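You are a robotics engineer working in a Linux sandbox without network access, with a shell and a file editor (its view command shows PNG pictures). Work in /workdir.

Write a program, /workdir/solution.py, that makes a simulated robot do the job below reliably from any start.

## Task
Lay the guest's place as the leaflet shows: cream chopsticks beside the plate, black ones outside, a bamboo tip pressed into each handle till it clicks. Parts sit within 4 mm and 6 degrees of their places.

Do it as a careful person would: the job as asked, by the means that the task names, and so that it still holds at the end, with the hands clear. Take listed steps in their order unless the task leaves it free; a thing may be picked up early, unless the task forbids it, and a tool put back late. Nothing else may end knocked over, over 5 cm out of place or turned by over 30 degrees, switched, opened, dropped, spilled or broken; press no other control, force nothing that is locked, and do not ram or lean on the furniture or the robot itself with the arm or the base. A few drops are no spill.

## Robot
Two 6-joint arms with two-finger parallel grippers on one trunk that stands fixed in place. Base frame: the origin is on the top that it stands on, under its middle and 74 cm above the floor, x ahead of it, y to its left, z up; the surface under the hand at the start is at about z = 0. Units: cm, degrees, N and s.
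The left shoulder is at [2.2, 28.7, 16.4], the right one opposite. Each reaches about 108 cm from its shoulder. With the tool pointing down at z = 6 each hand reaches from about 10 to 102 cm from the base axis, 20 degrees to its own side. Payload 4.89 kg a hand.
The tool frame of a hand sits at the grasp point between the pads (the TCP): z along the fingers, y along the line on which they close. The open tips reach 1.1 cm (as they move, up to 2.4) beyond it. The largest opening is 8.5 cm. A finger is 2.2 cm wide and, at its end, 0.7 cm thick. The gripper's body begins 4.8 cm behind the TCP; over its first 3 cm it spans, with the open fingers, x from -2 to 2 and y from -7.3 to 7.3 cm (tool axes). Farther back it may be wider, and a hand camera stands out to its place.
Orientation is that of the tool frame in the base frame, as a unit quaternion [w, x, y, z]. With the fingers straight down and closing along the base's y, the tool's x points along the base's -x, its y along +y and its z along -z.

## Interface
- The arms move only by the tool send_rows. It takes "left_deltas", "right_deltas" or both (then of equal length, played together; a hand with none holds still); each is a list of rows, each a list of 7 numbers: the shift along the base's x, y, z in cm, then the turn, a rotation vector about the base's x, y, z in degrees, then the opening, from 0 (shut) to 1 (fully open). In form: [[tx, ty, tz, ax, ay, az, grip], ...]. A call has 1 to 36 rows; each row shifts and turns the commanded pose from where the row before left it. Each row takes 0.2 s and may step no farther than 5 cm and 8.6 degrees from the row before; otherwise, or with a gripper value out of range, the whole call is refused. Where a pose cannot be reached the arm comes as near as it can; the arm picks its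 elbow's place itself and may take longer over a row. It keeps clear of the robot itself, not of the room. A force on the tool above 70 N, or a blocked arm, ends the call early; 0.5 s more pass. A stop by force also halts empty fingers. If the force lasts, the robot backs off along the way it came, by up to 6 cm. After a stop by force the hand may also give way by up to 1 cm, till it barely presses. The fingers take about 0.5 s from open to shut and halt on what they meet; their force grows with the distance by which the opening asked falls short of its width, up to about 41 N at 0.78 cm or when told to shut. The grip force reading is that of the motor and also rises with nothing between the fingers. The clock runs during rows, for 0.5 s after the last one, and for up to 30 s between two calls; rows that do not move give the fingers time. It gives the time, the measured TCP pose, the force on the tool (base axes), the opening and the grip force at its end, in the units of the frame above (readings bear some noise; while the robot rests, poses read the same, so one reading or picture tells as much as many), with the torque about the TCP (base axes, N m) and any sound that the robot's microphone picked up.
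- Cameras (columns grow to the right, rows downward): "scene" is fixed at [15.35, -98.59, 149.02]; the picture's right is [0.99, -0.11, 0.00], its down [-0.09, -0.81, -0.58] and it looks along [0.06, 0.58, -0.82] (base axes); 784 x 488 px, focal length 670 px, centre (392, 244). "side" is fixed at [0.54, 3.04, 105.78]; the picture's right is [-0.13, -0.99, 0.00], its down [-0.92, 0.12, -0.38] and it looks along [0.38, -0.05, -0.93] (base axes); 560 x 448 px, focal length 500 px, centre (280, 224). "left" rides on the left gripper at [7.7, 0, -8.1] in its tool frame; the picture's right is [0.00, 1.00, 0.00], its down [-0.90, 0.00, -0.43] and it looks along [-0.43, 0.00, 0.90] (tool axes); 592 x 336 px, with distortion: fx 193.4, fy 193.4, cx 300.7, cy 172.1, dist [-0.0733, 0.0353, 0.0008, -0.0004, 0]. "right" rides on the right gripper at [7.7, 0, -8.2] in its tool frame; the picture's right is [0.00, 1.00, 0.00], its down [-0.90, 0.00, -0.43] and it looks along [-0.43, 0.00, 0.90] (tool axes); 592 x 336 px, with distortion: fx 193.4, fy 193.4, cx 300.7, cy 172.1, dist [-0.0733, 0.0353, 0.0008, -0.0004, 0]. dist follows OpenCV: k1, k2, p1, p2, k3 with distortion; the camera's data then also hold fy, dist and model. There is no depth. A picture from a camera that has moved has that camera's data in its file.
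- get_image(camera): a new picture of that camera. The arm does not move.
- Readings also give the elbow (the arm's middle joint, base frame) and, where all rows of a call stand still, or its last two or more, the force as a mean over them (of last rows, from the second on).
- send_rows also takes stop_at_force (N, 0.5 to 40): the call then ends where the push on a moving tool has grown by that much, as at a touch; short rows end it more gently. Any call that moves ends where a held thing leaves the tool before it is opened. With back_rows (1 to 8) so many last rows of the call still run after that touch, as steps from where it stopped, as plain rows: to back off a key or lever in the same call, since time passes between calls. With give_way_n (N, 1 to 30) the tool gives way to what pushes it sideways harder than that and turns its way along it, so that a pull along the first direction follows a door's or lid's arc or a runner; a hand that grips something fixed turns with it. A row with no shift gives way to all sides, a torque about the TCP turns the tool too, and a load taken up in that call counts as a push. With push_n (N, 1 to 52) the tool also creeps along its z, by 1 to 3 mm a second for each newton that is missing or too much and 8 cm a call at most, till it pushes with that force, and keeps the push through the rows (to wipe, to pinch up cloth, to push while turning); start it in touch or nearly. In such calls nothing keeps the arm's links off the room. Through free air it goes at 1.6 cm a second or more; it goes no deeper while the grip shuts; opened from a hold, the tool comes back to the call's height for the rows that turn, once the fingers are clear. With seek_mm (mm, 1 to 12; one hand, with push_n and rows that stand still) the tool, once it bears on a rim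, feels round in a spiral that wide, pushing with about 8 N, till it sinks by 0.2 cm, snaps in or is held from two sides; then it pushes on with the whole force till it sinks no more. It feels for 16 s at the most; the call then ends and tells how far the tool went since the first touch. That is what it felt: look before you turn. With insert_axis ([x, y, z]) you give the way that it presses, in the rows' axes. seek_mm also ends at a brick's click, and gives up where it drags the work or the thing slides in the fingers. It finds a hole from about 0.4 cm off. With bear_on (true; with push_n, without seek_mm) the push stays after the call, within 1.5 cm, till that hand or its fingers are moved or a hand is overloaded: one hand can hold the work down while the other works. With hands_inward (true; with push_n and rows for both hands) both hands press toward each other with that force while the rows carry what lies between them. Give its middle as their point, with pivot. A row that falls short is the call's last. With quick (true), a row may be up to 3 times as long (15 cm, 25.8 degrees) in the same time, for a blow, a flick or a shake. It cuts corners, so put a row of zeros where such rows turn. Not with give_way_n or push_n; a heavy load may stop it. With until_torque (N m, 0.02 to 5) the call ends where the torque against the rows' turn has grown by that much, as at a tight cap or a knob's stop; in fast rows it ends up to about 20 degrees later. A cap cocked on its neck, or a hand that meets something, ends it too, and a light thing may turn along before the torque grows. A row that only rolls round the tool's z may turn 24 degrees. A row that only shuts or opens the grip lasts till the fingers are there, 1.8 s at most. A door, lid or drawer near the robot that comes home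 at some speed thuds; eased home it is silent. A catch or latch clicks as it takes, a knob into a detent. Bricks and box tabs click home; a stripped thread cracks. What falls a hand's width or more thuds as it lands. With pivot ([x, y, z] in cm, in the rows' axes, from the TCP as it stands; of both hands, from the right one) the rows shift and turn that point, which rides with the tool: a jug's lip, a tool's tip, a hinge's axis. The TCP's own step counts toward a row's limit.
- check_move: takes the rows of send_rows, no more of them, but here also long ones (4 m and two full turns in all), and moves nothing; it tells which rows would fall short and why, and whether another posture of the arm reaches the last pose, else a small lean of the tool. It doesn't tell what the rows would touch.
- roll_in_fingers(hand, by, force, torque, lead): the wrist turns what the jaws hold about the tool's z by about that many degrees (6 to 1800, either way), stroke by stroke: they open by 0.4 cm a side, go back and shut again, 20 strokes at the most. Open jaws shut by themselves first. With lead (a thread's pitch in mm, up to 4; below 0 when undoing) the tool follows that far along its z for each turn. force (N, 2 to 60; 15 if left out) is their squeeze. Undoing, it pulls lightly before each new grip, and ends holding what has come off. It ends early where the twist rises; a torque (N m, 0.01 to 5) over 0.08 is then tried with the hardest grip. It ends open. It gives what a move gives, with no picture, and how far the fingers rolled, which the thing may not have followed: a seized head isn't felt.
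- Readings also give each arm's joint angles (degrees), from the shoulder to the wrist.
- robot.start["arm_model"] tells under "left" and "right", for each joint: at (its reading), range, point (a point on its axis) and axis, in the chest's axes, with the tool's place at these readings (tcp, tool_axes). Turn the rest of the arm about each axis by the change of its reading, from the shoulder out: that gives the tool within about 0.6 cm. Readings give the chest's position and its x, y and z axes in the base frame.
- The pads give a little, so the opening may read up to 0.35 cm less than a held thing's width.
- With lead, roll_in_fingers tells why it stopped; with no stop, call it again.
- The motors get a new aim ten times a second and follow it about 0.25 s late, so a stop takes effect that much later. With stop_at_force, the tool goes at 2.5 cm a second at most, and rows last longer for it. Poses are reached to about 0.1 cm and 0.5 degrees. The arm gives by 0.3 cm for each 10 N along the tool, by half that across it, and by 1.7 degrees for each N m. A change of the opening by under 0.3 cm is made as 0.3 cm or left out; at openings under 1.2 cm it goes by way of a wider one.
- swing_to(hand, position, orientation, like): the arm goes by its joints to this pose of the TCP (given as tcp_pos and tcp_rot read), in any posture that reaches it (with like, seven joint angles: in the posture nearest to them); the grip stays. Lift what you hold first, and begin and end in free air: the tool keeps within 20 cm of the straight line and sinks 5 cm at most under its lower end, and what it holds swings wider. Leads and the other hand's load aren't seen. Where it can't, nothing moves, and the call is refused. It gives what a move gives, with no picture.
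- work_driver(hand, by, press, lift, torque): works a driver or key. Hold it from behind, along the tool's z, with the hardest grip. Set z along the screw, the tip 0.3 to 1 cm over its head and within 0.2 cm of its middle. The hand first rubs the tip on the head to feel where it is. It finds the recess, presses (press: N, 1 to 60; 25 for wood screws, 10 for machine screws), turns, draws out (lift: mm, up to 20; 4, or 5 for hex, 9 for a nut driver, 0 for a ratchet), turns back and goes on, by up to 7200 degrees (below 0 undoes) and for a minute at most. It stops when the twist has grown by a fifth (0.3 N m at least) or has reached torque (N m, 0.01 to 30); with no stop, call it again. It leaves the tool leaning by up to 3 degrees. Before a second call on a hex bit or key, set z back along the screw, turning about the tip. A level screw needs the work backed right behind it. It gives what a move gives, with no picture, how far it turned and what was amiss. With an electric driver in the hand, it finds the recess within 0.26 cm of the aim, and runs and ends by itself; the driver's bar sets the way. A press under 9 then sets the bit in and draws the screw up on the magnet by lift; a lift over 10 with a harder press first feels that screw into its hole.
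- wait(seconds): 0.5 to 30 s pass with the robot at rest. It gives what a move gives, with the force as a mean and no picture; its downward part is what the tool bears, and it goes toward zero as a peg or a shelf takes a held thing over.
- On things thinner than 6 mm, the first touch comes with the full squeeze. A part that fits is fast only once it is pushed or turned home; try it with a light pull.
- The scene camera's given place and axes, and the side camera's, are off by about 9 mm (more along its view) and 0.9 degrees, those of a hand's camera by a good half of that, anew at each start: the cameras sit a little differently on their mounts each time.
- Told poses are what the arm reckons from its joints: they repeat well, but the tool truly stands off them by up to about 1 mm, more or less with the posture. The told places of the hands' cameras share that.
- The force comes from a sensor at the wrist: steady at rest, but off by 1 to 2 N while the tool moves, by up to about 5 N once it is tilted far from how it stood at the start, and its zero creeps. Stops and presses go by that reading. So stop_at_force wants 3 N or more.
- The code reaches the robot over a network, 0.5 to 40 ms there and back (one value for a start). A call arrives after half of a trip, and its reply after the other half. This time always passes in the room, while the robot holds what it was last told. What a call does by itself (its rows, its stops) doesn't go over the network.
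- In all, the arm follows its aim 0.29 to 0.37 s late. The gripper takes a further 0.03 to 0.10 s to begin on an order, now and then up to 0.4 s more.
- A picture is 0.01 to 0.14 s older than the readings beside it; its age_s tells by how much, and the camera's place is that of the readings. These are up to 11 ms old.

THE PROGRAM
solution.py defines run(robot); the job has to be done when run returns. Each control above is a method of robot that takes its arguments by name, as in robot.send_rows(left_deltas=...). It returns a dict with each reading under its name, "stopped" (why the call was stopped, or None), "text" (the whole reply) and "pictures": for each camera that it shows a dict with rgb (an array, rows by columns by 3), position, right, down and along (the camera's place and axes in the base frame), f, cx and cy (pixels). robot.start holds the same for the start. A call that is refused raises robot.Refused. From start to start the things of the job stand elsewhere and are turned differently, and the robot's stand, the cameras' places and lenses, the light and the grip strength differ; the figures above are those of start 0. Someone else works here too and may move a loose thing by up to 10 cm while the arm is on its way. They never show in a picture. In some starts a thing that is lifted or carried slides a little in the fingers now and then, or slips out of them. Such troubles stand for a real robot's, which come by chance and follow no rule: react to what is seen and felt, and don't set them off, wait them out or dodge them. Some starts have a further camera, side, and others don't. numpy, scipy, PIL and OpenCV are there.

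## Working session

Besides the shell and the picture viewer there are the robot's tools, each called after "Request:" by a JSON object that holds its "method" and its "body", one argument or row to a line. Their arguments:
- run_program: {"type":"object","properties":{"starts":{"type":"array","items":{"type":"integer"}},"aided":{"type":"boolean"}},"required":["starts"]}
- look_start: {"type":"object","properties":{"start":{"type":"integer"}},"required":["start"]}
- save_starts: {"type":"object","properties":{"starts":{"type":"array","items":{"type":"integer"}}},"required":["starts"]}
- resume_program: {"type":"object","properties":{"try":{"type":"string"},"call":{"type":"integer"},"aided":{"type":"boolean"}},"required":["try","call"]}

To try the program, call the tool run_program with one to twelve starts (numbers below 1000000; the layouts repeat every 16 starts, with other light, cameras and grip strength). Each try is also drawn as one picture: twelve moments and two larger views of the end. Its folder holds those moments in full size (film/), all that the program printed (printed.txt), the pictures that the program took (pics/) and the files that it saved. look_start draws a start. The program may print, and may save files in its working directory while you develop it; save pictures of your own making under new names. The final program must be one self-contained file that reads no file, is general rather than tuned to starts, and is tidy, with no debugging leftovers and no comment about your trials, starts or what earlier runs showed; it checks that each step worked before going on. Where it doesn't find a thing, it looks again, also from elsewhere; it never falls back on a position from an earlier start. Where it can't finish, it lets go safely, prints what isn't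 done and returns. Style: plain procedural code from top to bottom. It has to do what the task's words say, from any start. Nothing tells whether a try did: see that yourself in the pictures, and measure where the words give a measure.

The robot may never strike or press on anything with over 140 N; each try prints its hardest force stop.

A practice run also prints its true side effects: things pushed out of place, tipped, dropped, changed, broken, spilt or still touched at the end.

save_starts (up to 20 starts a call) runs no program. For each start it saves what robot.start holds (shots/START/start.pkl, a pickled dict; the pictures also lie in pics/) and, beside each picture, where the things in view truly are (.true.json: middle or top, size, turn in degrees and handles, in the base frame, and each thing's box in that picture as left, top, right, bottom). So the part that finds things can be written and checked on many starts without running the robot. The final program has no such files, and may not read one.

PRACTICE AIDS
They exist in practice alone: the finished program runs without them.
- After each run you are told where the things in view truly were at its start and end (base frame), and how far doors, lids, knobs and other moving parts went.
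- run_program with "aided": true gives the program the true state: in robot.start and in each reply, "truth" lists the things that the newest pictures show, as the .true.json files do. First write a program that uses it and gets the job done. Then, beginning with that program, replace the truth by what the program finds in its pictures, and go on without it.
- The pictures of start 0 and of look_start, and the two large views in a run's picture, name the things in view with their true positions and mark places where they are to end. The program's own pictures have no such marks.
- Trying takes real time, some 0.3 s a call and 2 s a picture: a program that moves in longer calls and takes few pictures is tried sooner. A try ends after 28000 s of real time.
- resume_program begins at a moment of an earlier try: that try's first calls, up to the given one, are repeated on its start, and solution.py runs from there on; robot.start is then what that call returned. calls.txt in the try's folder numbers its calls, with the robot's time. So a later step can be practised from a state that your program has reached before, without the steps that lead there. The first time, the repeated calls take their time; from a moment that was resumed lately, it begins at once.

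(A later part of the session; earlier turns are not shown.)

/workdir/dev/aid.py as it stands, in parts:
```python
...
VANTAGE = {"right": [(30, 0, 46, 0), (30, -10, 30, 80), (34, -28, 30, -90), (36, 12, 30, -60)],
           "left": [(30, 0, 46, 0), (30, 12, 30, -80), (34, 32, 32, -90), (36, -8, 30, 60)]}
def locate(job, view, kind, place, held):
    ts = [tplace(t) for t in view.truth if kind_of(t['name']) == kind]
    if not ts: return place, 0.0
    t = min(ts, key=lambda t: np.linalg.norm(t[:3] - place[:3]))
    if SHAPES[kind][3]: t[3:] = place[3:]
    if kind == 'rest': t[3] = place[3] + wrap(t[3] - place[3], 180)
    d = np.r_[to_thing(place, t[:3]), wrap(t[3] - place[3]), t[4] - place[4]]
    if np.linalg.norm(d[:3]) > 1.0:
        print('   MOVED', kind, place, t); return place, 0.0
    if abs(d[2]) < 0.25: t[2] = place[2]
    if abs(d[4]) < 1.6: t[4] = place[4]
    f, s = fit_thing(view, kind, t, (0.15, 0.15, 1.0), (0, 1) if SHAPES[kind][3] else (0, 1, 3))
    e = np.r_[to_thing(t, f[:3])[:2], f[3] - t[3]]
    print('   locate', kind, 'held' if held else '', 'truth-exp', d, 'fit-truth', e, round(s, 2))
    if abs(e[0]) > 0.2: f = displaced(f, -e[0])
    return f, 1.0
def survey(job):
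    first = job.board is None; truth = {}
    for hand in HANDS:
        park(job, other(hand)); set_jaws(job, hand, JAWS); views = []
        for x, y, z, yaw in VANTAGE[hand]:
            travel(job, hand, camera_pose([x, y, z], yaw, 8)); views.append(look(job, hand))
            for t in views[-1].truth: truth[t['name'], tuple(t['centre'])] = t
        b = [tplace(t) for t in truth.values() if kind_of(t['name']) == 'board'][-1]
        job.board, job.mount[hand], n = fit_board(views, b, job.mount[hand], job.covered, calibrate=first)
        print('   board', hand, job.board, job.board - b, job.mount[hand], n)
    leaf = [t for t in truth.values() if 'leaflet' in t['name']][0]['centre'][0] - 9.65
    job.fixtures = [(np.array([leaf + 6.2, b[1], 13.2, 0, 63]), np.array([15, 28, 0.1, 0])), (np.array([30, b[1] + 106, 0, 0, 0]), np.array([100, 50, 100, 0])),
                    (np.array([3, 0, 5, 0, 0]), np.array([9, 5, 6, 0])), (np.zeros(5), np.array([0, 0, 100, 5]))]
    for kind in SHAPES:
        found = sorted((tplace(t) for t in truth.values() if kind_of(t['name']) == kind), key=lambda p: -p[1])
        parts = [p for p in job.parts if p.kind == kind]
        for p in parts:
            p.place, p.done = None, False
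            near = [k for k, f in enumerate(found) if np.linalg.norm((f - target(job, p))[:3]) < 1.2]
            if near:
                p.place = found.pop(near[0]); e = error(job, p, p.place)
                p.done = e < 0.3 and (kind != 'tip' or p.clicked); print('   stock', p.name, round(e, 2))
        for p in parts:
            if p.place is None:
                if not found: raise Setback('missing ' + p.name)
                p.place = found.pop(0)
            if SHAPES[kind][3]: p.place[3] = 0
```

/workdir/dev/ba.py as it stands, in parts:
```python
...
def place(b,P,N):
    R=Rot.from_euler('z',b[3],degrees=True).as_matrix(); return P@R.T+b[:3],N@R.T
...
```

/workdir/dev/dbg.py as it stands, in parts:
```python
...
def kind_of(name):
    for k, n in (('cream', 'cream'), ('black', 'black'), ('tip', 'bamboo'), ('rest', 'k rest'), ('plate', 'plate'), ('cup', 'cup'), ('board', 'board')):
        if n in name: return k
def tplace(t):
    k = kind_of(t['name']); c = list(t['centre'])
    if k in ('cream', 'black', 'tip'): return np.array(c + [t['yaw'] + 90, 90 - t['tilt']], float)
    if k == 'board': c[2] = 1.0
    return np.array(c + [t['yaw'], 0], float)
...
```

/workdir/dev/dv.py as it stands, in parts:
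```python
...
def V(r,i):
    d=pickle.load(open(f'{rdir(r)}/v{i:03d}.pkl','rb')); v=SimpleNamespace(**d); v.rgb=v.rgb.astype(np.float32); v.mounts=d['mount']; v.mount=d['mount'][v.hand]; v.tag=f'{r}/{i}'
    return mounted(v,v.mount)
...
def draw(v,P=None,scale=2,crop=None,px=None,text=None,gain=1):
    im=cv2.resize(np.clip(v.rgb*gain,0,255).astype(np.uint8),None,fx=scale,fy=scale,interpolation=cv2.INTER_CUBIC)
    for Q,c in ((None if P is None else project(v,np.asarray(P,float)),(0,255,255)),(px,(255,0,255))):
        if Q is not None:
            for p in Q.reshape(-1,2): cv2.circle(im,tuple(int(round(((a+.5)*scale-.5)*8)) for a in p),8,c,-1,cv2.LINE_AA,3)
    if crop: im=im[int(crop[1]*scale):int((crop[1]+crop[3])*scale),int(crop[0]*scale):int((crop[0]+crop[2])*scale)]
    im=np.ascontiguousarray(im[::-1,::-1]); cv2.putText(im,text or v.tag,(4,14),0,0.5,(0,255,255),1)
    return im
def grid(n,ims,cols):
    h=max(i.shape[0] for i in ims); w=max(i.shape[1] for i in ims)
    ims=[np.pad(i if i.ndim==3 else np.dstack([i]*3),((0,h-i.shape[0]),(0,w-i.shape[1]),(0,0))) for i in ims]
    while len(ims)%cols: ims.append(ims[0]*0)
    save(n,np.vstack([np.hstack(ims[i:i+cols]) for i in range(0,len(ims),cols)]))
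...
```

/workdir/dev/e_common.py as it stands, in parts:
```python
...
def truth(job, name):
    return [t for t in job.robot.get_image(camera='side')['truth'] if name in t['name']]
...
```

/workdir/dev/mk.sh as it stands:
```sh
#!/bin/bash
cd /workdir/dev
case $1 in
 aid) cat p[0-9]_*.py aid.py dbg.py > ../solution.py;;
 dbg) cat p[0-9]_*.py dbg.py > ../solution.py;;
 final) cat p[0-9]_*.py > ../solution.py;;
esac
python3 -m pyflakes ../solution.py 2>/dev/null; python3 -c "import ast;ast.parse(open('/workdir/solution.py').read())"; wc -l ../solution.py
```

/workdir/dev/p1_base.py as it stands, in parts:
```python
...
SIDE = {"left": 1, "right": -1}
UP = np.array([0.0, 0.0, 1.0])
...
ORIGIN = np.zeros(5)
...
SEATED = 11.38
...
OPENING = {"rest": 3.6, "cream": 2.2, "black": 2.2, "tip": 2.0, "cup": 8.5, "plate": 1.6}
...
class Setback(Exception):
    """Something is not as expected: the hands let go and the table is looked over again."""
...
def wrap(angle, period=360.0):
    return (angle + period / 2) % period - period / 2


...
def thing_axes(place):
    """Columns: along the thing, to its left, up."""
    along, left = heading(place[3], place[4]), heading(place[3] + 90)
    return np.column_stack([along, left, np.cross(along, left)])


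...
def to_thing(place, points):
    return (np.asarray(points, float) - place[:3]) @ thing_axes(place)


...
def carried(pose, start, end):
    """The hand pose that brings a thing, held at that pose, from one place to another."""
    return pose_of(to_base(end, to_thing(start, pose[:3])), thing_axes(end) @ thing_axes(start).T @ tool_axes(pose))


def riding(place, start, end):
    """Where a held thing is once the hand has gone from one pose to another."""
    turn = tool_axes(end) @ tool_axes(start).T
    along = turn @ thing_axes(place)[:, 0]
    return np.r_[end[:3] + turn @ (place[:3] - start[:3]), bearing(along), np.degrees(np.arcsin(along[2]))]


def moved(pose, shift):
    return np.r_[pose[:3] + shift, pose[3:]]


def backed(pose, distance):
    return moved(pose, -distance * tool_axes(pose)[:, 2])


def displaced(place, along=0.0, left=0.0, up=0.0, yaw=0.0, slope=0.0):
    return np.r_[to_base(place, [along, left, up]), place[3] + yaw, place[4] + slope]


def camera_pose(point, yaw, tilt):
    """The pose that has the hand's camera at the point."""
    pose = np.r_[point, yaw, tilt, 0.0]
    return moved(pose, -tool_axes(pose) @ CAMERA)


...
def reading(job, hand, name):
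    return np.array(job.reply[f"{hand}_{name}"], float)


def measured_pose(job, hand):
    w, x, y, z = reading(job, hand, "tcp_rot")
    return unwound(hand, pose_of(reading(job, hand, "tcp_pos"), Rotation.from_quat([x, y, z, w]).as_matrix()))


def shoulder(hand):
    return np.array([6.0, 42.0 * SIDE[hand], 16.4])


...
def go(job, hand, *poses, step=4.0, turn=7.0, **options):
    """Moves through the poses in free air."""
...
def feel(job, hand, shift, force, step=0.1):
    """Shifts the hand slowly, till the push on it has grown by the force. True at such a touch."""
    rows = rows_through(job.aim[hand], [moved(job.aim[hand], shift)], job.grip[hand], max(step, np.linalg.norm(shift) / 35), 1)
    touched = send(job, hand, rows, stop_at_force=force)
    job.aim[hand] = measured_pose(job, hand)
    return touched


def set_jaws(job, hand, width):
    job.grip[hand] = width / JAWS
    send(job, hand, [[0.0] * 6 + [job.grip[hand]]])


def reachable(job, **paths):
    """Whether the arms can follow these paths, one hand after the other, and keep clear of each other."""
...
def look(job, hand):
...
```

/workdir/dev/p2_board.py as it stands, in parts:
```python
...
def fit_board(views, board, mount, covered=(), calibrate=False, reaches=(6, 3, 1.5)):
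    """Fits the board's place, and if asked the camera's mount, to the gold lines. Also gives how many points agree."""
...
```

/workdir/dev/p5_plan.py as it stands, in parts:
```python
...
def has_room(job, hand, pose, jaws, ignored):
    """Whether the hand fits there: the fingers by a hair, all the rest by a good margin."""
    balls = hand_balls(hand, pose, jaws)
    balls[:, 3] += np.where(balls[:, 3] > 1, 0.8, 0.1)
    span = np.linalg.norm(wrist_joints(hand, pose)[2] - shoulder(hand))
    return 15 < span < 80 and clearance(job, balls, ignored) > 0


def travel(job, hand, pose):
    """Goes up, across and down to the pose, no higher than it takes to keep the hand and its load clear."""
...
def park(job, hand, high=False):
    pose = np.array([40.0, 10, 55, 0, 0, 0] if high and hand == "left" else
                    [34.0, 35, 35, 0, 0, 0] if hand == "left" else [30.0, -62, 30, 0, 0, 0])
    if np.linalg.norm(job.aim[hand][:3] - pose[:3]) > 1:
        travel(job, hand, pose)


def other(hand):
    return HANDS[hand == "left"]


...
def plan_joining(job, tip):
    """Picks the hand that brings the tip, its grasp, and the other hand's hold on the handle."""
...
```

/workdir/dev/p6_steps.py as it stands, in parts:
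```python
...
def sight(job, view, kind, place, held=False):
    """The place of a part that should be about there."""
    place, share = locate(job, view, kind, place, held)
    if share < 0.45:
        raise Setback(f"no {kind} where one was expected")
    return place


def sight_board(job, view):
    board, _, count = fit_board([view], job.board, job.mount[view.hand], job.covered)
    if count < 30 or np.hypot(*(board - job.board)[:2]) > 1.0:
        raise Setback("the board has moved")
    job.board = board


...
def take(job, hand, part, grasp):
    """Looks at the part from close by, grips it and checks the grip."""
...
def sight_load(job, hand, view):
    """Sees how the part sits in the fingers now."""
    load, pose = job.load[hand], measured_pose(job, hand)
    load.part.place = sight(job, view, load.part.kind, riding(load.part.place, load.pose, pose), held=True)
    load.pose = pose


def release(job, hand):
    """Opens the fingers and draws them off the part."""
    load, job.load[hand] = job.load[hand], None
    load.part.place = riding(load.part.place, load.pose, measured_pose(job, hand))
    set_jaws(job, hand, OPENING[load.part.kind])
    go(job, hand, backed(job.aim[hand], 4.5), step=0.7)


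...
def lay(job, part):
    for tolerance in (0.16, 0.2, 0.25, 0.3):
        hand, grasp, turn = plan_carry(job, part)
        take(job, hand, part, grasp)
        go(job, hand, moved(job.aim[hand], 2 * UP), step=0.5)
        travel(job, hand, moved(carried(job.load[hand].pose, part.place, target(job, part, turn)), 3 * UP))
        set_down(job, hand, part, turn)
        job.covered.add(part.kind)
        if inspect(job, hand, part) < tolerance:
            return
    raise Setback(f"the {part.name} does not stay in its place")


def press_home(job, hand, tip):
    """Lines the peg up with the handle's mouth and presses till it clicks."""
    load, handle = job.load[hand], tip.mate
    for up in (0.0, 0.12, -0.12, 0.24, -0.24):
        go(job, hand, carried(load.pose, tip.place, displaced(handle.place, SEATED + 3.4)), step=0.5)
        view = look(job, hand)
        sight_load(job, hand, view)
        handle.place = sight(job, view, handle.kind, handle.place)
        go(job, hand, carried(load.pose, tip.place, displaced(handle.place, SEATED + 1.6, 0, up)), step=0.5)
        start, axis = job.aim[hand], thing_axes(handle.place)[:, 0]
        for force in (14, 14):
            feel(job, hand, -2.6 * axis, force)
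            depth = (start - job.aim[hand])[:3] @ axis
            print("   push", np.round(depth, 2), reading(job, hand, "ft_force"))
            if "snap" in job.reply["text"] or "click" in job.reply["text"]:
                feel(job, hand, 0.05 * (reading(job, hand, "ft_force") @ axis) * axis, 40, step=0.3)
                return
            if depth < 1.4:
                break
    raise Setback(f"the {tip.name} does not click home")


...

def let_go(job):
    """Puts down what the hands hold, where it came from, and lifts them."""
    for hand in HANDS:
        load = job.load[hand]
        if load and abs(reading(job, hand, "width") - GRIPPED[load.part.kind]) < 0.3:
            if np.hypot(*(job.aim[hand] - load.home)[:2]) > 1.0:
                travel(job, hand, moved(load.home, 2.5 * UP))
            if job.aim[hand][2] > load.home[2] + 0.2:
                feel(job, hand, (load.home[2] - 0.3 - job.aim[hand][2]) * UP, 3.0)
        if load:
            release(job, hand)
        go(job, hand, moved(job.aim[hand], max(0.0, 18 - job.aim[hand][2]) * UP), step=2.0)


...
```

```bash
cd /workdir; cut -c1-210 runs/016_start0/printed.txt | head -170
```

```text
  [v000 left survey call 10]
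  [v001 left survey call 13]
  [v002 left survey call 16]
  [v003 left survey call 19]
   board left [ 30.28   3.42   1.   -85.9    0.  ] [0.08 0.02 0.   0.1  0.  ] [-0.17  0.22 -0.05  0.45 -0.23 -0.31] 930
  [v004 right survey call 25]
  [v005 right survey call 28]
  [v006 right survey call 31]
  [v007 right survey call 34]
   board right [ 30.32   3.62   1.   -86.75   0.  ] [ 0.12  0.22  0.   -0.75  0.  ] [ 0.05 -0.05  0.15 -0.02  0.37 -0.83] 757
== lay chopstick rest [ 26.2  43.2   1.4 -93.    0. ] t 45.9
   plan ('right', array([ 1.08,  0.  ,  2.32,  0.  , 25.  ,  0.  ]), 0)
  [v008 right take lay call 41]
   locate rest  truth-exp [0. 0. 0. 0. 0.] fit-truth [ 0.03  0.19 -0.95] 0.88
  [v009 right set_down lay call 49]
   locate rest held truth-exp [-0.11  0.06 -0.02  1.01  0.07] fit-truth [ 0.12  0.17 -0.6 ] 0.61
  >> 72.7 right feel set_down lay : stopped in row 11 (right hand): touch [ 0.7  0.8 -0.9] 2.21
   down chopstick rest [0.01 0.03 0.02 0.21 0.09 0.02]
  [v010 right inspect lay call 56]
   locate rest  truth-exp [-0.11 -0.13 -0.02  0.52  0.09] fit-truth [-0.    0.09 -0.32] 0.88
   laid chopstick rest 0.1
== lay cream handle 1 [ 25.9 -22.2   2.2   3.    0. ] t 77.5
   plan ('right', array([0.26, 0.  , 1.86, 0.  , 8.  , 0.  ]), 0)
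  [v011 right take lay call 63]
   locate cream  truth-exp [0. 0. 0. 0. 0.] fit-truth [ 0.09  0.19 -0.91] 0.94
  [v012 right set_down lay call 71]
   locate cream held truth-exp [-0.03  0.05 -0.07 -0.37 -0.35] fit-truth [-0.2   0.14 -0.68] 0.77
  >> 100.7 right feel set_down lay : stopped in row 10 (right hand): touch [0.7 0.2 0.9] 0.89
   down cream handle 1 [ 0.05 -0.03  0.03  0.06  0.32  0.16]
  [v013 right inspect lay call 78]
   locate cream  truth-exp [ 0.   -0.17 -0.07  0.67  0.22] fit-truth [ 0.05  0.24 -0.79] 0.89
   laid cream handle 1 0.15
== lay cream handle 2 [ 26.2 -27.2   2.2   3.    0. ] t 105.5
   plan ('right', array([0.26, 0.  , 1.86, 0.  , 8.  , 0.  ]), 0)
  [v014 right take lay call 83]
   locate cream  truth-exp [ 0.01  0.2   0.   -1.    0.  ] fit-truth [ 0.14  0.2  -0.53] 0.89
  [v015 right set_down lay call 91]
   locate cream held truth-exp [-0.14 -0.02 -0.04  0.57 -0.12] fit-truth [ 0.04  0.26 -1.05] 0.64
  >> 125.0 right feel set_down lay : stopped in row 11 (right hand): touch [0.4 0.9 0.3] 0.89
   down cream handle 2 [ 0.01 -0.05  0.02  0.11  0.09  0.02]
  [v016 right inspect lay call 98]
   locate cream  truth-exp [-0.11 -0.15 -0.05  0.59 -0.01] fit-truth [ 0.17  0.17 -0.91] 0.82
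   laid cream handle 2 0.07
== lay black handle 3 [ 26.4 -32.2   2.2   3.    0. ] t 129.8
   plan ('right', array([0.26, 0.  , 1.86, 0.  , 8.  , 0.  ]), 0)
  [v017 right take lay call 103]
   locate black  truth-exp [ 0.02  0.4   0.   -1.    0.  ] fit-truth [ 0.01  0.16 -0.79] 0.77
  [v018 right set_down lay call 111]
   locate black held truth-exp [-0.05  0.08 -0.08 -0.38 -0.13] fit-truth [-0.1   0.19 -0.16] 0.81
  >> 149.3 right feel set_down lay : stopped in row 9 (right hand): touch [0.5 0.2 1.1] 0.89
   down black handle 3 [ 0.01  0.06  0.15 -0.35 -0.03  0.  ]
  [v019 right inspect lay call 118]
   locate black  truth-exp [ 0.11 -0.24 -0.1   0.04 -0.13] fit-truth [ 0.04  0.17 -0.89] 0.6
   laid black handle 3 0.16
   plan ('right', array([0.26, 0.  , 1.86, 0.  , 8.  , 0.  ]), 0)
  [v020 right take lay call 123]
   locate black  truth-exp [-0.04 -0.17 -0.09  0.89 -0.13] fit-truth [ 0.24  0.25 -0.33] 0.6
  [v021 right set_down lay call 131]
   locate black held truth-exp [-0.04 -0.11 -0.13 -0.12 -0.13] fit-truth [-0.07  0.21 -0.7 ] 0.59
  >> 169.7 right feel set_down lay : stopped in row 9 (right hand): touch [-0.5 -0.2  0.7] 0.89
   down black handle 3 [-0.02 -0.    0.12  0.24  0.08  0.05]
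  [v022 right inspect lay call 138]
   locate black  truth-exp [ 0.04 -0.18 -0.16  0.44 -0.02] fit-truth [ 0.16  0.14 -0.85] 0.53
   laid black handle 3 0.16
== lay black handle 4 [ 26.7 -37.2   2.2   3.    0. ] t 174.4
   plan ('right', array([0.26, 0.  , 1.86, 0.  , 8.  , 0.  ]), 0)
  [v023 right take lay call 143]
   locate black  truth-exp [-0.17  0.61  0.   -1.    0.  ] fit-truth [ 0.1   0.15 -1.01] 0.71
  [v024 right set_down lay call 151]
   locate black held truth-exp [-0.06  0.03 -0.07 -0.29 -0.36] fit-truth [-0.1   0.17 -0.77] 0.55
  >> 194.4 right feel set_down lay : stopped in row 11 (right hand): touch [0.5 0.8 1.3] 0.89
   down black handle 4 [ 0.06 -0.03  0.03 -0.08 -0.03  0.04]
  [v025 right inspect lay call 158]
   locate black  truth-exp [ 0.08 -0.13 -0.07  0.75 -0.13] fit-truth [ 0.1   0.04 -1.46] 0.6
   laid black handle 4 0.27
   plan ('right', array([0.26, 0.  , 1.86, 0.  , 8.  , 0.  ]), 0)
  [v026 right take lay call 163]
   locate black  truth-exp [-0.1  -0.04 -0.07  1.46 -0.13] fit-truth [-0.09  0.2  -0.45] 0.58
  [v027 right set_down lay call 171]
   locate black held truth-exp [ 0.09  0.01 -0.03  0.03 -0.14] fit-truth [-0.18  0.19 -0.54] 0.63
  >> 215.2 right feel set_down lay : stopped in row 10 (right hand): touch [-0.2 -0.1  0.4] 0.89
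   down black handle 4 [ 0.06  0.02  0.    0.28 -0.04  0.04]
  [v028 right inspect lay call 178]
   locate black  truth-exp [ 0.16 -0.19 -0.06  0.39 -0.14] fit-truth [ 0.02  0.2  -0.19] 0.6
   laid black handle 4 0.3
   plan ('right', array([0.26, 0.  , 1.86, 0.  , 8.  , 0.  ]), 0)
  [v029 right take lay call 183]
   locate black  truth-exp [-0.03 -0.2  -0.04  0.19 -0.14] fit-truth [ 0.01  0.19 -0.43] 0.53
  [v030 right set_down lay call 191]
   locate black held truth-exp [-0.02  0.03  0.01 -0.   -0.14] fit-truth [-0.08  0.15 -0.51] 0.61
  >> 235.9 right feel set_down lay : stopped in row 9 (right hand): touch [ 0.4 -0.8  0.7] 0.89
   down black handle 4 [ 0.02  0.02  0.1  -0.14  0.3   0.26]
  [v031 right inspect lay call 198]
   locate black  truth-exp [ 0.01 -0.12 -0.14 -0.16  0.2 ] fit-truth [ 0.12  0.18 -0.12] 0.68
   laid black handle 4 0.22
== join tip 1 [ 41.  -21.5   2.    3.    0. ] t 240.6
   plan ('right', array([ 0.94,  0.  ,  1.61,  0.  , 20.  ,  0.  ]), array([-2.77,  0.  ,  1.91,  0.  , -8.  ,  0.  ]))
  [v032 right take join call 204]
   locate tip  truth-exp [ 0.13  0.49  0.   -2.    0.  ] fit-truth [ 0.26  0.21 -0.74] 0.91
  [v033 left take join call 214]
   locate cream  truth-exp [-0.13  0.07 -0.06 -2.21  0.22] fit-truth [0.07 0.02 0.26] 0.95
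  [v034 right press_home join call 219]
   locate tip held truth-exp [ 0.01  0.12  0.85 -0.35 -1.82] fit-truth [ 0.23  0.14 -0.2 ] 0.68
   locate cream  truth-exp [-0.08 -0.12 -0.07  0.74  0.22] fit-truth [ 0.28  0.44 -1.13] 0.68
  >> 274.8 right feel press_home join : heard: snap [13.  -1.4  0. ] 0.53
   push 2.18 [13.  -1.4  0. ]
  [v035 right inspect join call 231]
   locate cream  truth-exp [ 0.02 -0.42 -0.07  0.13  0.34] fit-truth [ 0.1   0.24 -0.32] 0.82
   laid cream handle 1 0.31
== lay cream handle 1 [28.49  0.04  2.08  0.68  3.66] t 287.8
   plan ('right', array([0.26, 0.  , 1.86, 0.  , 8.  , 0.  ]), 0)
  [v036 right take lay join call 236]
   locate cream  truth-exp [-0.1  -0.24 -0.07  0.32  0.34] fit-truth [-0.03  0.22 -0.34] 0.87
  [v037 right set_down lay join call 244]
   locate cream held truth-exp [ 0.01 -0.01 -0.05 -0.31 -0.24] fit-truth [-0.1   0.18 -1.04] 0.78
  >> 304.5 right feel set_down lay join : stopped in row 9 (right hand): touch [ 0.2 -0.3  1.7] 0.89
   down cream handle 1 [ 0.01 -0.01  0.19 -0.07  0.2   0.17]
  [v038 right inspect lay join call 251]
   locate cream  truth-exp [ 0.14 -0.18 -0.14  1.8   0.1 ] fit-truth [ 0.04  0.17 -2.04] 0.81
   laid cream handle 1 0.23
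   plan ('right', array([0.26, 0.  , 1.86, 0.  , 8.  , 0.  ]), 0)
  [v039 right take lay join call 256]
   locate cream  truth-exp [-0.04 -0.17 -0.13  2.04  0.1 ] fit-truth [-0.05  0.14 -1.52] 0.79
  [v040 right set_down lay join call 264]
   locate cream held truth-exp [-0.03  0.05 -0.17  0.09  0.1 ] fit-truth [ 0.08  0.18 -1.06] 0.78
  >> 324.8 right feel set_down lay join : stopped in row 9 (right hand): touch [-0.2 -0.3  1.6] 0.89
   down cream handle 1 [-0.02  0.02  0.21 -0.09  0.09  0.05]
  [v041 right inspect lay join call 271]
   locate cream  truth-exp [-0.01 -0.22 -0.25  0.8  -0.01] fit-truth [-0.01  0.25 -0.55] 0.87
   laid cream handle 1 0.09
== join tip 2 [ 41.3 -26.5   2.    3.    0. ] t 329.6
   plan ('right', array([ 0.94,  0.  ,  1.61,  0.  , 20.  ,  0.  ]), array([-2.77,  0.  ,  1.91,  0.  , -8.  ,  0.  ]))
  [v042 right take join call 277]
   locate tip  truth-exp [ 0.03  0.5   0.   -1.    0.  ] fit-truth [ 0.22  0.22 -1.48] 0.86
  [v043 left take join call 287]
   locate cream  truth-exp [-0.28 -0.47 -0.05  3.91 -0.01] fit-truth [ 0.16 -0.   -0.14] 0.87
  [v044 right press_home join call 292]
   locate tip held truth-exp [  0.01  -0.03   0.46 177.1   -2.14] fit-truth [-0.22 -0.16  1.69] 0.61
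   locate cream  truth-exp [-0.16 -0.   -0.07  0.14 -0.01] fit-truth [ 0.27  0.36 -0.81] 0.59
  >> 360.1 right go press_home join : right hand out of reach, approached as far as the arm can: row 17 (row 17: the arm would meet the other arm; short by 0.1 cm and 7.0 degrees) [-0.3  0.5  1.8] 0.53
Setback: the right hand was held up on its way.
  >> 363.2 left go release let_go : left hand out of reach, approached as far as the arm can: row 6 (row 6: the arm would meet the other arm; short by 0.6 cm and 0.0 degrees) [-1.6  1.  -0.1] 2.21
Setback: the left hand was held up on its way.
  >> 364.1 left go let_go : left hand out of reach, approached as far as the arm can: row 1 (row 1: the arm would meet the other arm; short by 1.8 cm and 0.0 degrees) [-1.2  1.  -0.2] 2.21
Setback: the left hand was held up on its way.
  >> 365.0 left go let_go : left hand out of reach, approached as far as the arm can: row 1 (row 1: the arm would meet the other arm; short by 1.8 cm and 0.0 degrees) [-1.3  1.1 -0.4] 2.21
Setback: the left hand was held up on its way.
  >> 365.9 left go let_go : left hand out of reach, approached as far as the arm can: row 1 (row 1: the arm would meet the other arm; short by 1.8 cm and 0.0 degrees) [-1.3  1.  -0.4] 2.21
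Setback: the left hand was held up on its way.
  >> 366.8 left go let_go : left hand out of reach, approached as far as the arm can: row 1 (row 1: the arm would meet the other arm; short by 1.8 cm and 0.0 degrees) [-1.1  1.  -0.6] 2.21
Setback: the left hand was held up on its way.
  >> 367.7 left go let_go : left hand out of reach, approached as far as the arm can: row 1 (row 1: the arm would meet the other arm; short by 1.8 cm and 0.0 degrees) [-1.2  0.8 -0.4] 2.21
Setback: the left hand was held up on its way.
  >> 368.6 left go let_go : left hand out of reach, approached as far as the arm can: row 1 (row 1: the arm would meet the other arm; short by 1.8 cm and 0.0 degrees) [-1.2  1.2 -0.3] 2.21
Setback: the left hand was held up on its way.
  >> 369.5 left go let_go : left hand out of reach, approached as far as the arm can: row 1 (row 1: the arm would meet the other arm; short by 1.8 cm and 0.0 degrees) [-1.2  0.8 -0.3] 2.21
Traceback (most recent call last):
  File "solution.py", line 826, in run
    try: _run(spy)
         ~~~~^^^^^
  File "solution.py", line 713, in run
    let_go(job)
    ~~~~~~^^^^^
  File "solution.py", line 673, in let_go
    go(job, hand, moved(job.aim[hand], max(0.0, 18 - job.aim[hand][2]) * UP), step=2.0)
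    ~~^^^^^^^^^^^^^^^^^^^^^^^^^^^^^^^^^^^^^^^^^^^^^^^^^^^^^^^^^^^^^^^^^^^^^^^^^^^^^^^^^
  File "solution.py", line 179, in go
    raise Setback(f"the {hand} hand was held up on its way")
<run_path>.Setback: the left hand was held up on its way
```

View /workdir/runs/016_start0/film.png

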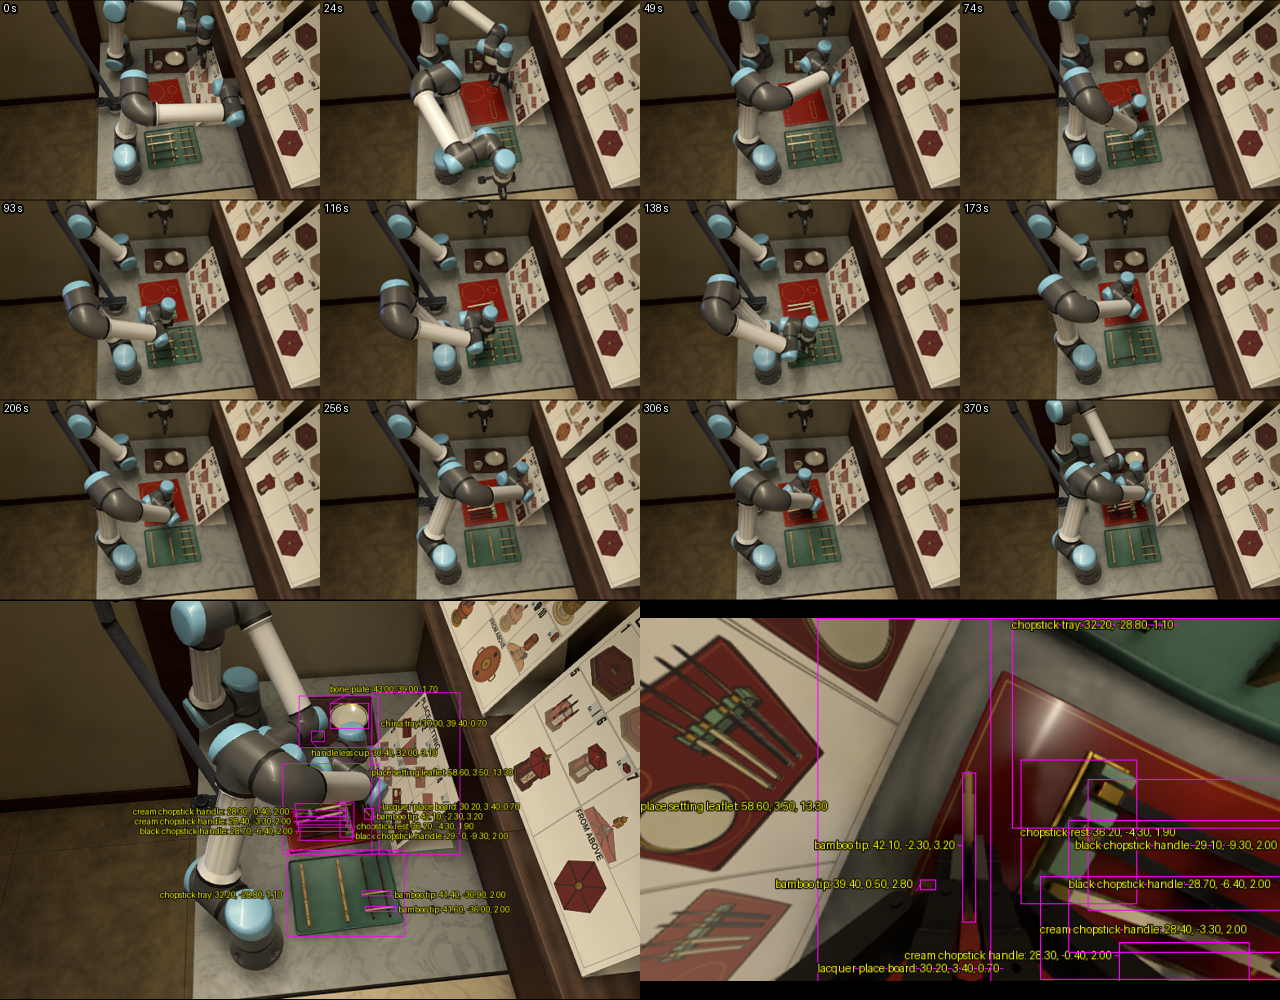

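```bash
cd /workdir/dev; python3 - <<'E'
from dv import *
for i in (32,33,34,42,43,44):
    v=V(16,i); print(i,v.pose,v.load, v.t); print([ (t['centre'],t['yaw'],t['tilt'],t['foot_top_z']) for t in v.truth if 'bamboo' in t['name']])
grid('a',[draw(V(16,i),scale=1) for i in (0,1,2,3,4,5,6,7,32,33,34,44)],3)
E
```

```text
32 [ 43.53 -21.38   7.85   3.18  20.28   0.22] {'left': None, 'right': None} 244.5
[([41.1, -21.0, 2.0], -89.0, 90, [1.5, 2.4]), ([41.3, -26.0, 2.0], -88.0, 90, [1.5, 2.4]), ([41.4, -30.9, 2.0], -88.0, 90, [1.5, 2.4]), ([41.6, -36.0, 2.0], -89.0, 90, [1.5, 2.4])]
33 [ 24.7   -0.42   8.24   3.1  -11.95   0.14] {'left': None, 'right': ('tip 1', 'tip', array([43.22,  0.68,  5.  ,  3.31,  3.58]))} 259.8
[([43.2, 0.7, 5.8], -87.0, 88, [5.4, 6.3]), ([41.3, -26.0, 2.0], -88.0, 90, [1.5, 2.4]), ([41.4, -30.9, 2.0], -88.0, 90, [1.5, 2.4]), ([41.6, -36.0, 2.0], -89.0, 90, [1.5, 2.4])]
34 [44.08  0.39  4.67  1.35 16.1  -0.27] {'left': ('cream handle 1', 'cream', array([28.47, -0.06,  2.08,  1.38,  3.78])), 'right': ('tip 1', 'tip', array([43.25,  0.29,  3.05,  1.35,  3.82]))} 267.1
[([43.2, 0.4, 3.9], -89.0, 88, [3.4, 4.4]), ([41.3, -26.0, 2.0], -88.0, 90, [1.5, 2.4]), ([41.4, -30.9, 2.0], -88.0, 90, [1.5, 2.4]), ([41.6, -36.0, 2.0], -89.0, 90, [1.5, 2.4])]
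42 [ 43.8  -26.4    7.89   3.03  19.58   0.06] {'left': None, 'right': None} 333.4
[([39.5, 0.5, 2.8], -86.0, 86, [2.1, 3.4]), ([41.3, -26.0, 2.0], -88.0, 90, [1.5, 2.4]), ([41.4, -30.9, 2.0], -88.0, 90, [1.5, 2.4]), ([41.6, -36.0, 2.0], -89.0, 90, [1.5, 2.4])]
43 [ 24.76  -3.08   8.29   3.11 -12.17   0.01] {'left': None, 'right': ('tip 2', 'tip', array([43.39, -1.99,  5.01,  3.27,  3.71]))} 348.7
[([39.5, 0.5, 2.8], -86.0, 86, [2.1, 3.4]), ([43.4, -2.0, 5.4], 91.0, 88, [4.8, 6.0]), ([41.4, -30.9, 2.0], -88.0, 90, [1.5, 2.4]), ([41.6, -36.0, 2.0], -89.0, 90, [1.5, 2.4])]
44 [44.08 -1.5   4.8   6.81 15.78 -0.1 ] {'left': ('cream handle 2', 'cream', array([28.55, -3.29,  2.08,  6.86,  4.01])), 'right': ('tip 2', 'tip', array([43.22, -1.56,  3.14,  6.9 ,  4.14]))} 356.0
[([39.5, 0.5, 2.8], -86.0, 86, [2.1, 3.4]), ([43.2, -1.6, 3.6], 94.0, 88, [2.9, 4.2]), ([41.4, -30.9, 2.0], -88.0, 90, [1.5, 2.4]), ([41.6, -36.0, 2.0], -89.0, 90, [1.5, 2.4])]
```

View /workdir/view/a.png

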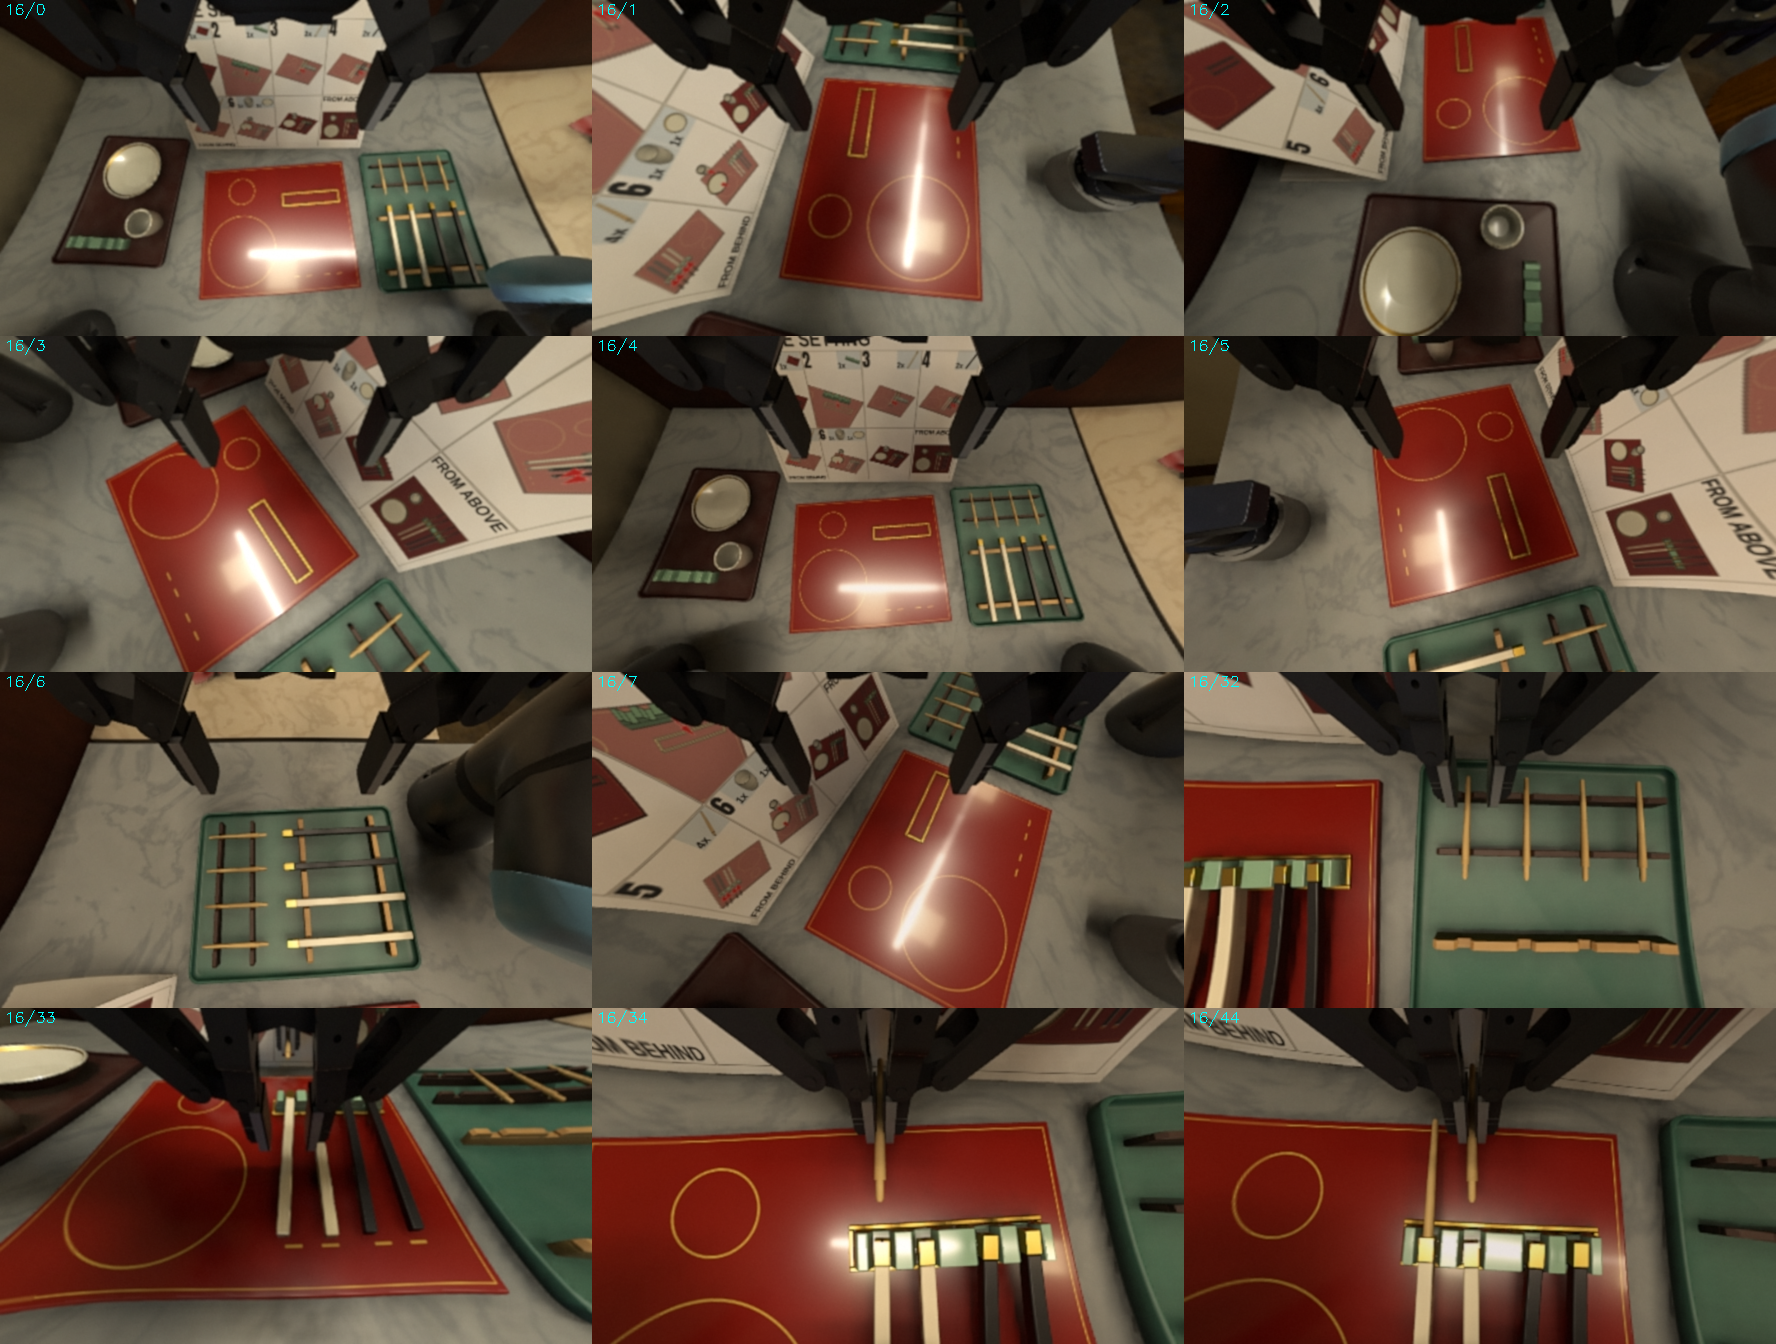

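```bash
cd /workdir/dev; python3 - <<'E'
s=open('p6_steps.py').read()
a=s.index('def press_home'); b=s.index('def let_go')
s=s[:a]+'''def look_from_aside(job, hand, handle, hold):
    """A view of the handle's mouth from the side, which shows how high the tip sits in the other hand."""
    near = np.sign(to_thing(handle.place, shoulder(hand))[1])
    for along, left in ((5, 12 * near), (0, 12 * near), (5, -12 * near), (0, 8 * near), (0, -8 * near)):
        pose = backed(carried(hold, ORIGIN, displaced(handle.place, along, left)), 4.5)
        if has_room(job, hand, pose, OPENING[handle.kind], []) and reachable(job, **{hand: [moved(pose, 8 * UP), pose]}):
            set_jaws(job, hand, OPENING[handle.kind])
            travel(job, hand, pose)
            return look(job, hand)
    raise Setback(f"the {hand} hand cannot get a view of the tip")


def press_home(job, hand, tip):
    """Presses the tip along the handle. True if it clicked."""
    load, axis = job.load[hand], thing_axes(tip.mate.place)[:, 0]
    go(job, hand, *(carried(load.pose, tip.place, displaced(tip.mate.place, SEATED + gap)) for gap in (3.0, 1.6)), step=0.5, turn=2.0)
    start = job.aim[hand]
    for _ in range(2):
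        feel(job, hand, -2.6 * axis, 14)
        depth = (start - job.aim[hand])[:3] @ axis
        print("   push", np.round(depth, 2), reading(job, hand, "ft_force"))
        if "snap" in job.reply["text"] or "click" in job.reply["text"]:
            feel(job, hand, 0.05 * (reading(job, hand, "ft_force") @ axis) * axis, 40, step=0.3)
            return True
        if depth < 1.4:
            break
    feel(job, hand, (depth + 1.8) * axis, 40, step=0.3)
    return False


def join(job, tip):
    """One hand holds the handle in its place while the other presses the tip into it."""
    handle = tip.mate
    hand, grasp, hold = plan_joining(job, tip)
    take(job, hand, tip, grasp)
    go(job, hand, moved(job.aim[hand], 2 * UP), step=0.5)
    waiting = carried(job.load[hand].pose, tip.place, displaced(handle.place, SEATED + 3.4))
    travel(job, hand, moved(waiting, 2 * UP))
    go(job, hand, waiting, step=1.0)
    for _ in range(4):
        aside = look_from_aside(job, other(hand), handle, hold)
        take(job, other(hand), handle, hold)
        view = look(job, hand)
        sight_board(job, view)
        sight_load(job, hand, view)
        handle.place = sight(job, view, handle.kind, handle.place)
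        tip.clicked = press_home(job, hand, tip)
        if tip.clicked:
            release(job, hand)
        release(job, other(hand))
        if tip.clicked:
            break
    else:
        raise Setback(f"the {tip.name} does not click home")
    park(job, other(hand))
    offset = inspect(job, hand, handle)
    tip.place = None
    if offset > 0.22:
        lay(job, handle)
    tip.place = displaced(handle.place, SEATED)


'''+s[b:]
s=s.replace('''    load.part.place = riding(load.part.place, load.pose, measured_pose(job, hand))
    set_jaws''','''    load.part.place = riding(load.part.place, load.pose, measured_pose(job, hand))
    set_jaws''')
open('p6_steps.py','w').write(s)
s=open('aid.py').read()
s=s.replace('''    d = np.r_[to_thing''','''    if kind in ('tip', 'cream', 'black') and abs(wrap(t[3] - place[3])) > 90: t[3], t[4] = wrap(t[3] + 180), -t[4]
    d = np.r_[to_thing''')
s=s.replace("np.linalg.norm(d[:3]) > 1.0","np.linalg.norm(d[:3]) > (1.8 if held else 1.0)")
a=s.index('        for x, y, z, yaw in VANTAGE'); b=s.index("        print('   board'")
s=s[:a]+'''        def see(pose):
            travel(job, hand, pose); v = look(job, hand)
            for t in v.truth: truth[t['name'], tuple(t['centre'])] = t
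            return v
        if hand == 'left': see(camera_pose([30, 0, 46], 0, 8))
        b = [tplace(t) for t in truth.values() if kind_of(t['name']) == 'board'][-1]
        for yaw in (-90 * SIDE[hand], 0, 90 * SIDE[hand]) if first else (0,): views.append(see(np.r_[b[:2], 15, yaw, 0, 0]))
        job.board, job.mount[hand], n = fit_board(views, b, job.mount[hand], job.covered, calibrate=first)
        see(camera_pose([35, b[1] + 29 * SIDE[hand], 30], 90 * SIDE[hand], 8))
'''+s[b:]
s=s.replace("for tolerance in","for tolerance in")
s+='''_error = error
def inspect(job, hand, part, _inspect=inspect):
    e = _inspect(job, hand, part)
    return 0.0 if e < 0.4 else e
'''
open('aid.py','w').write(s)
E
./mk.sh aid
```

```text
858 ../solution.py
```

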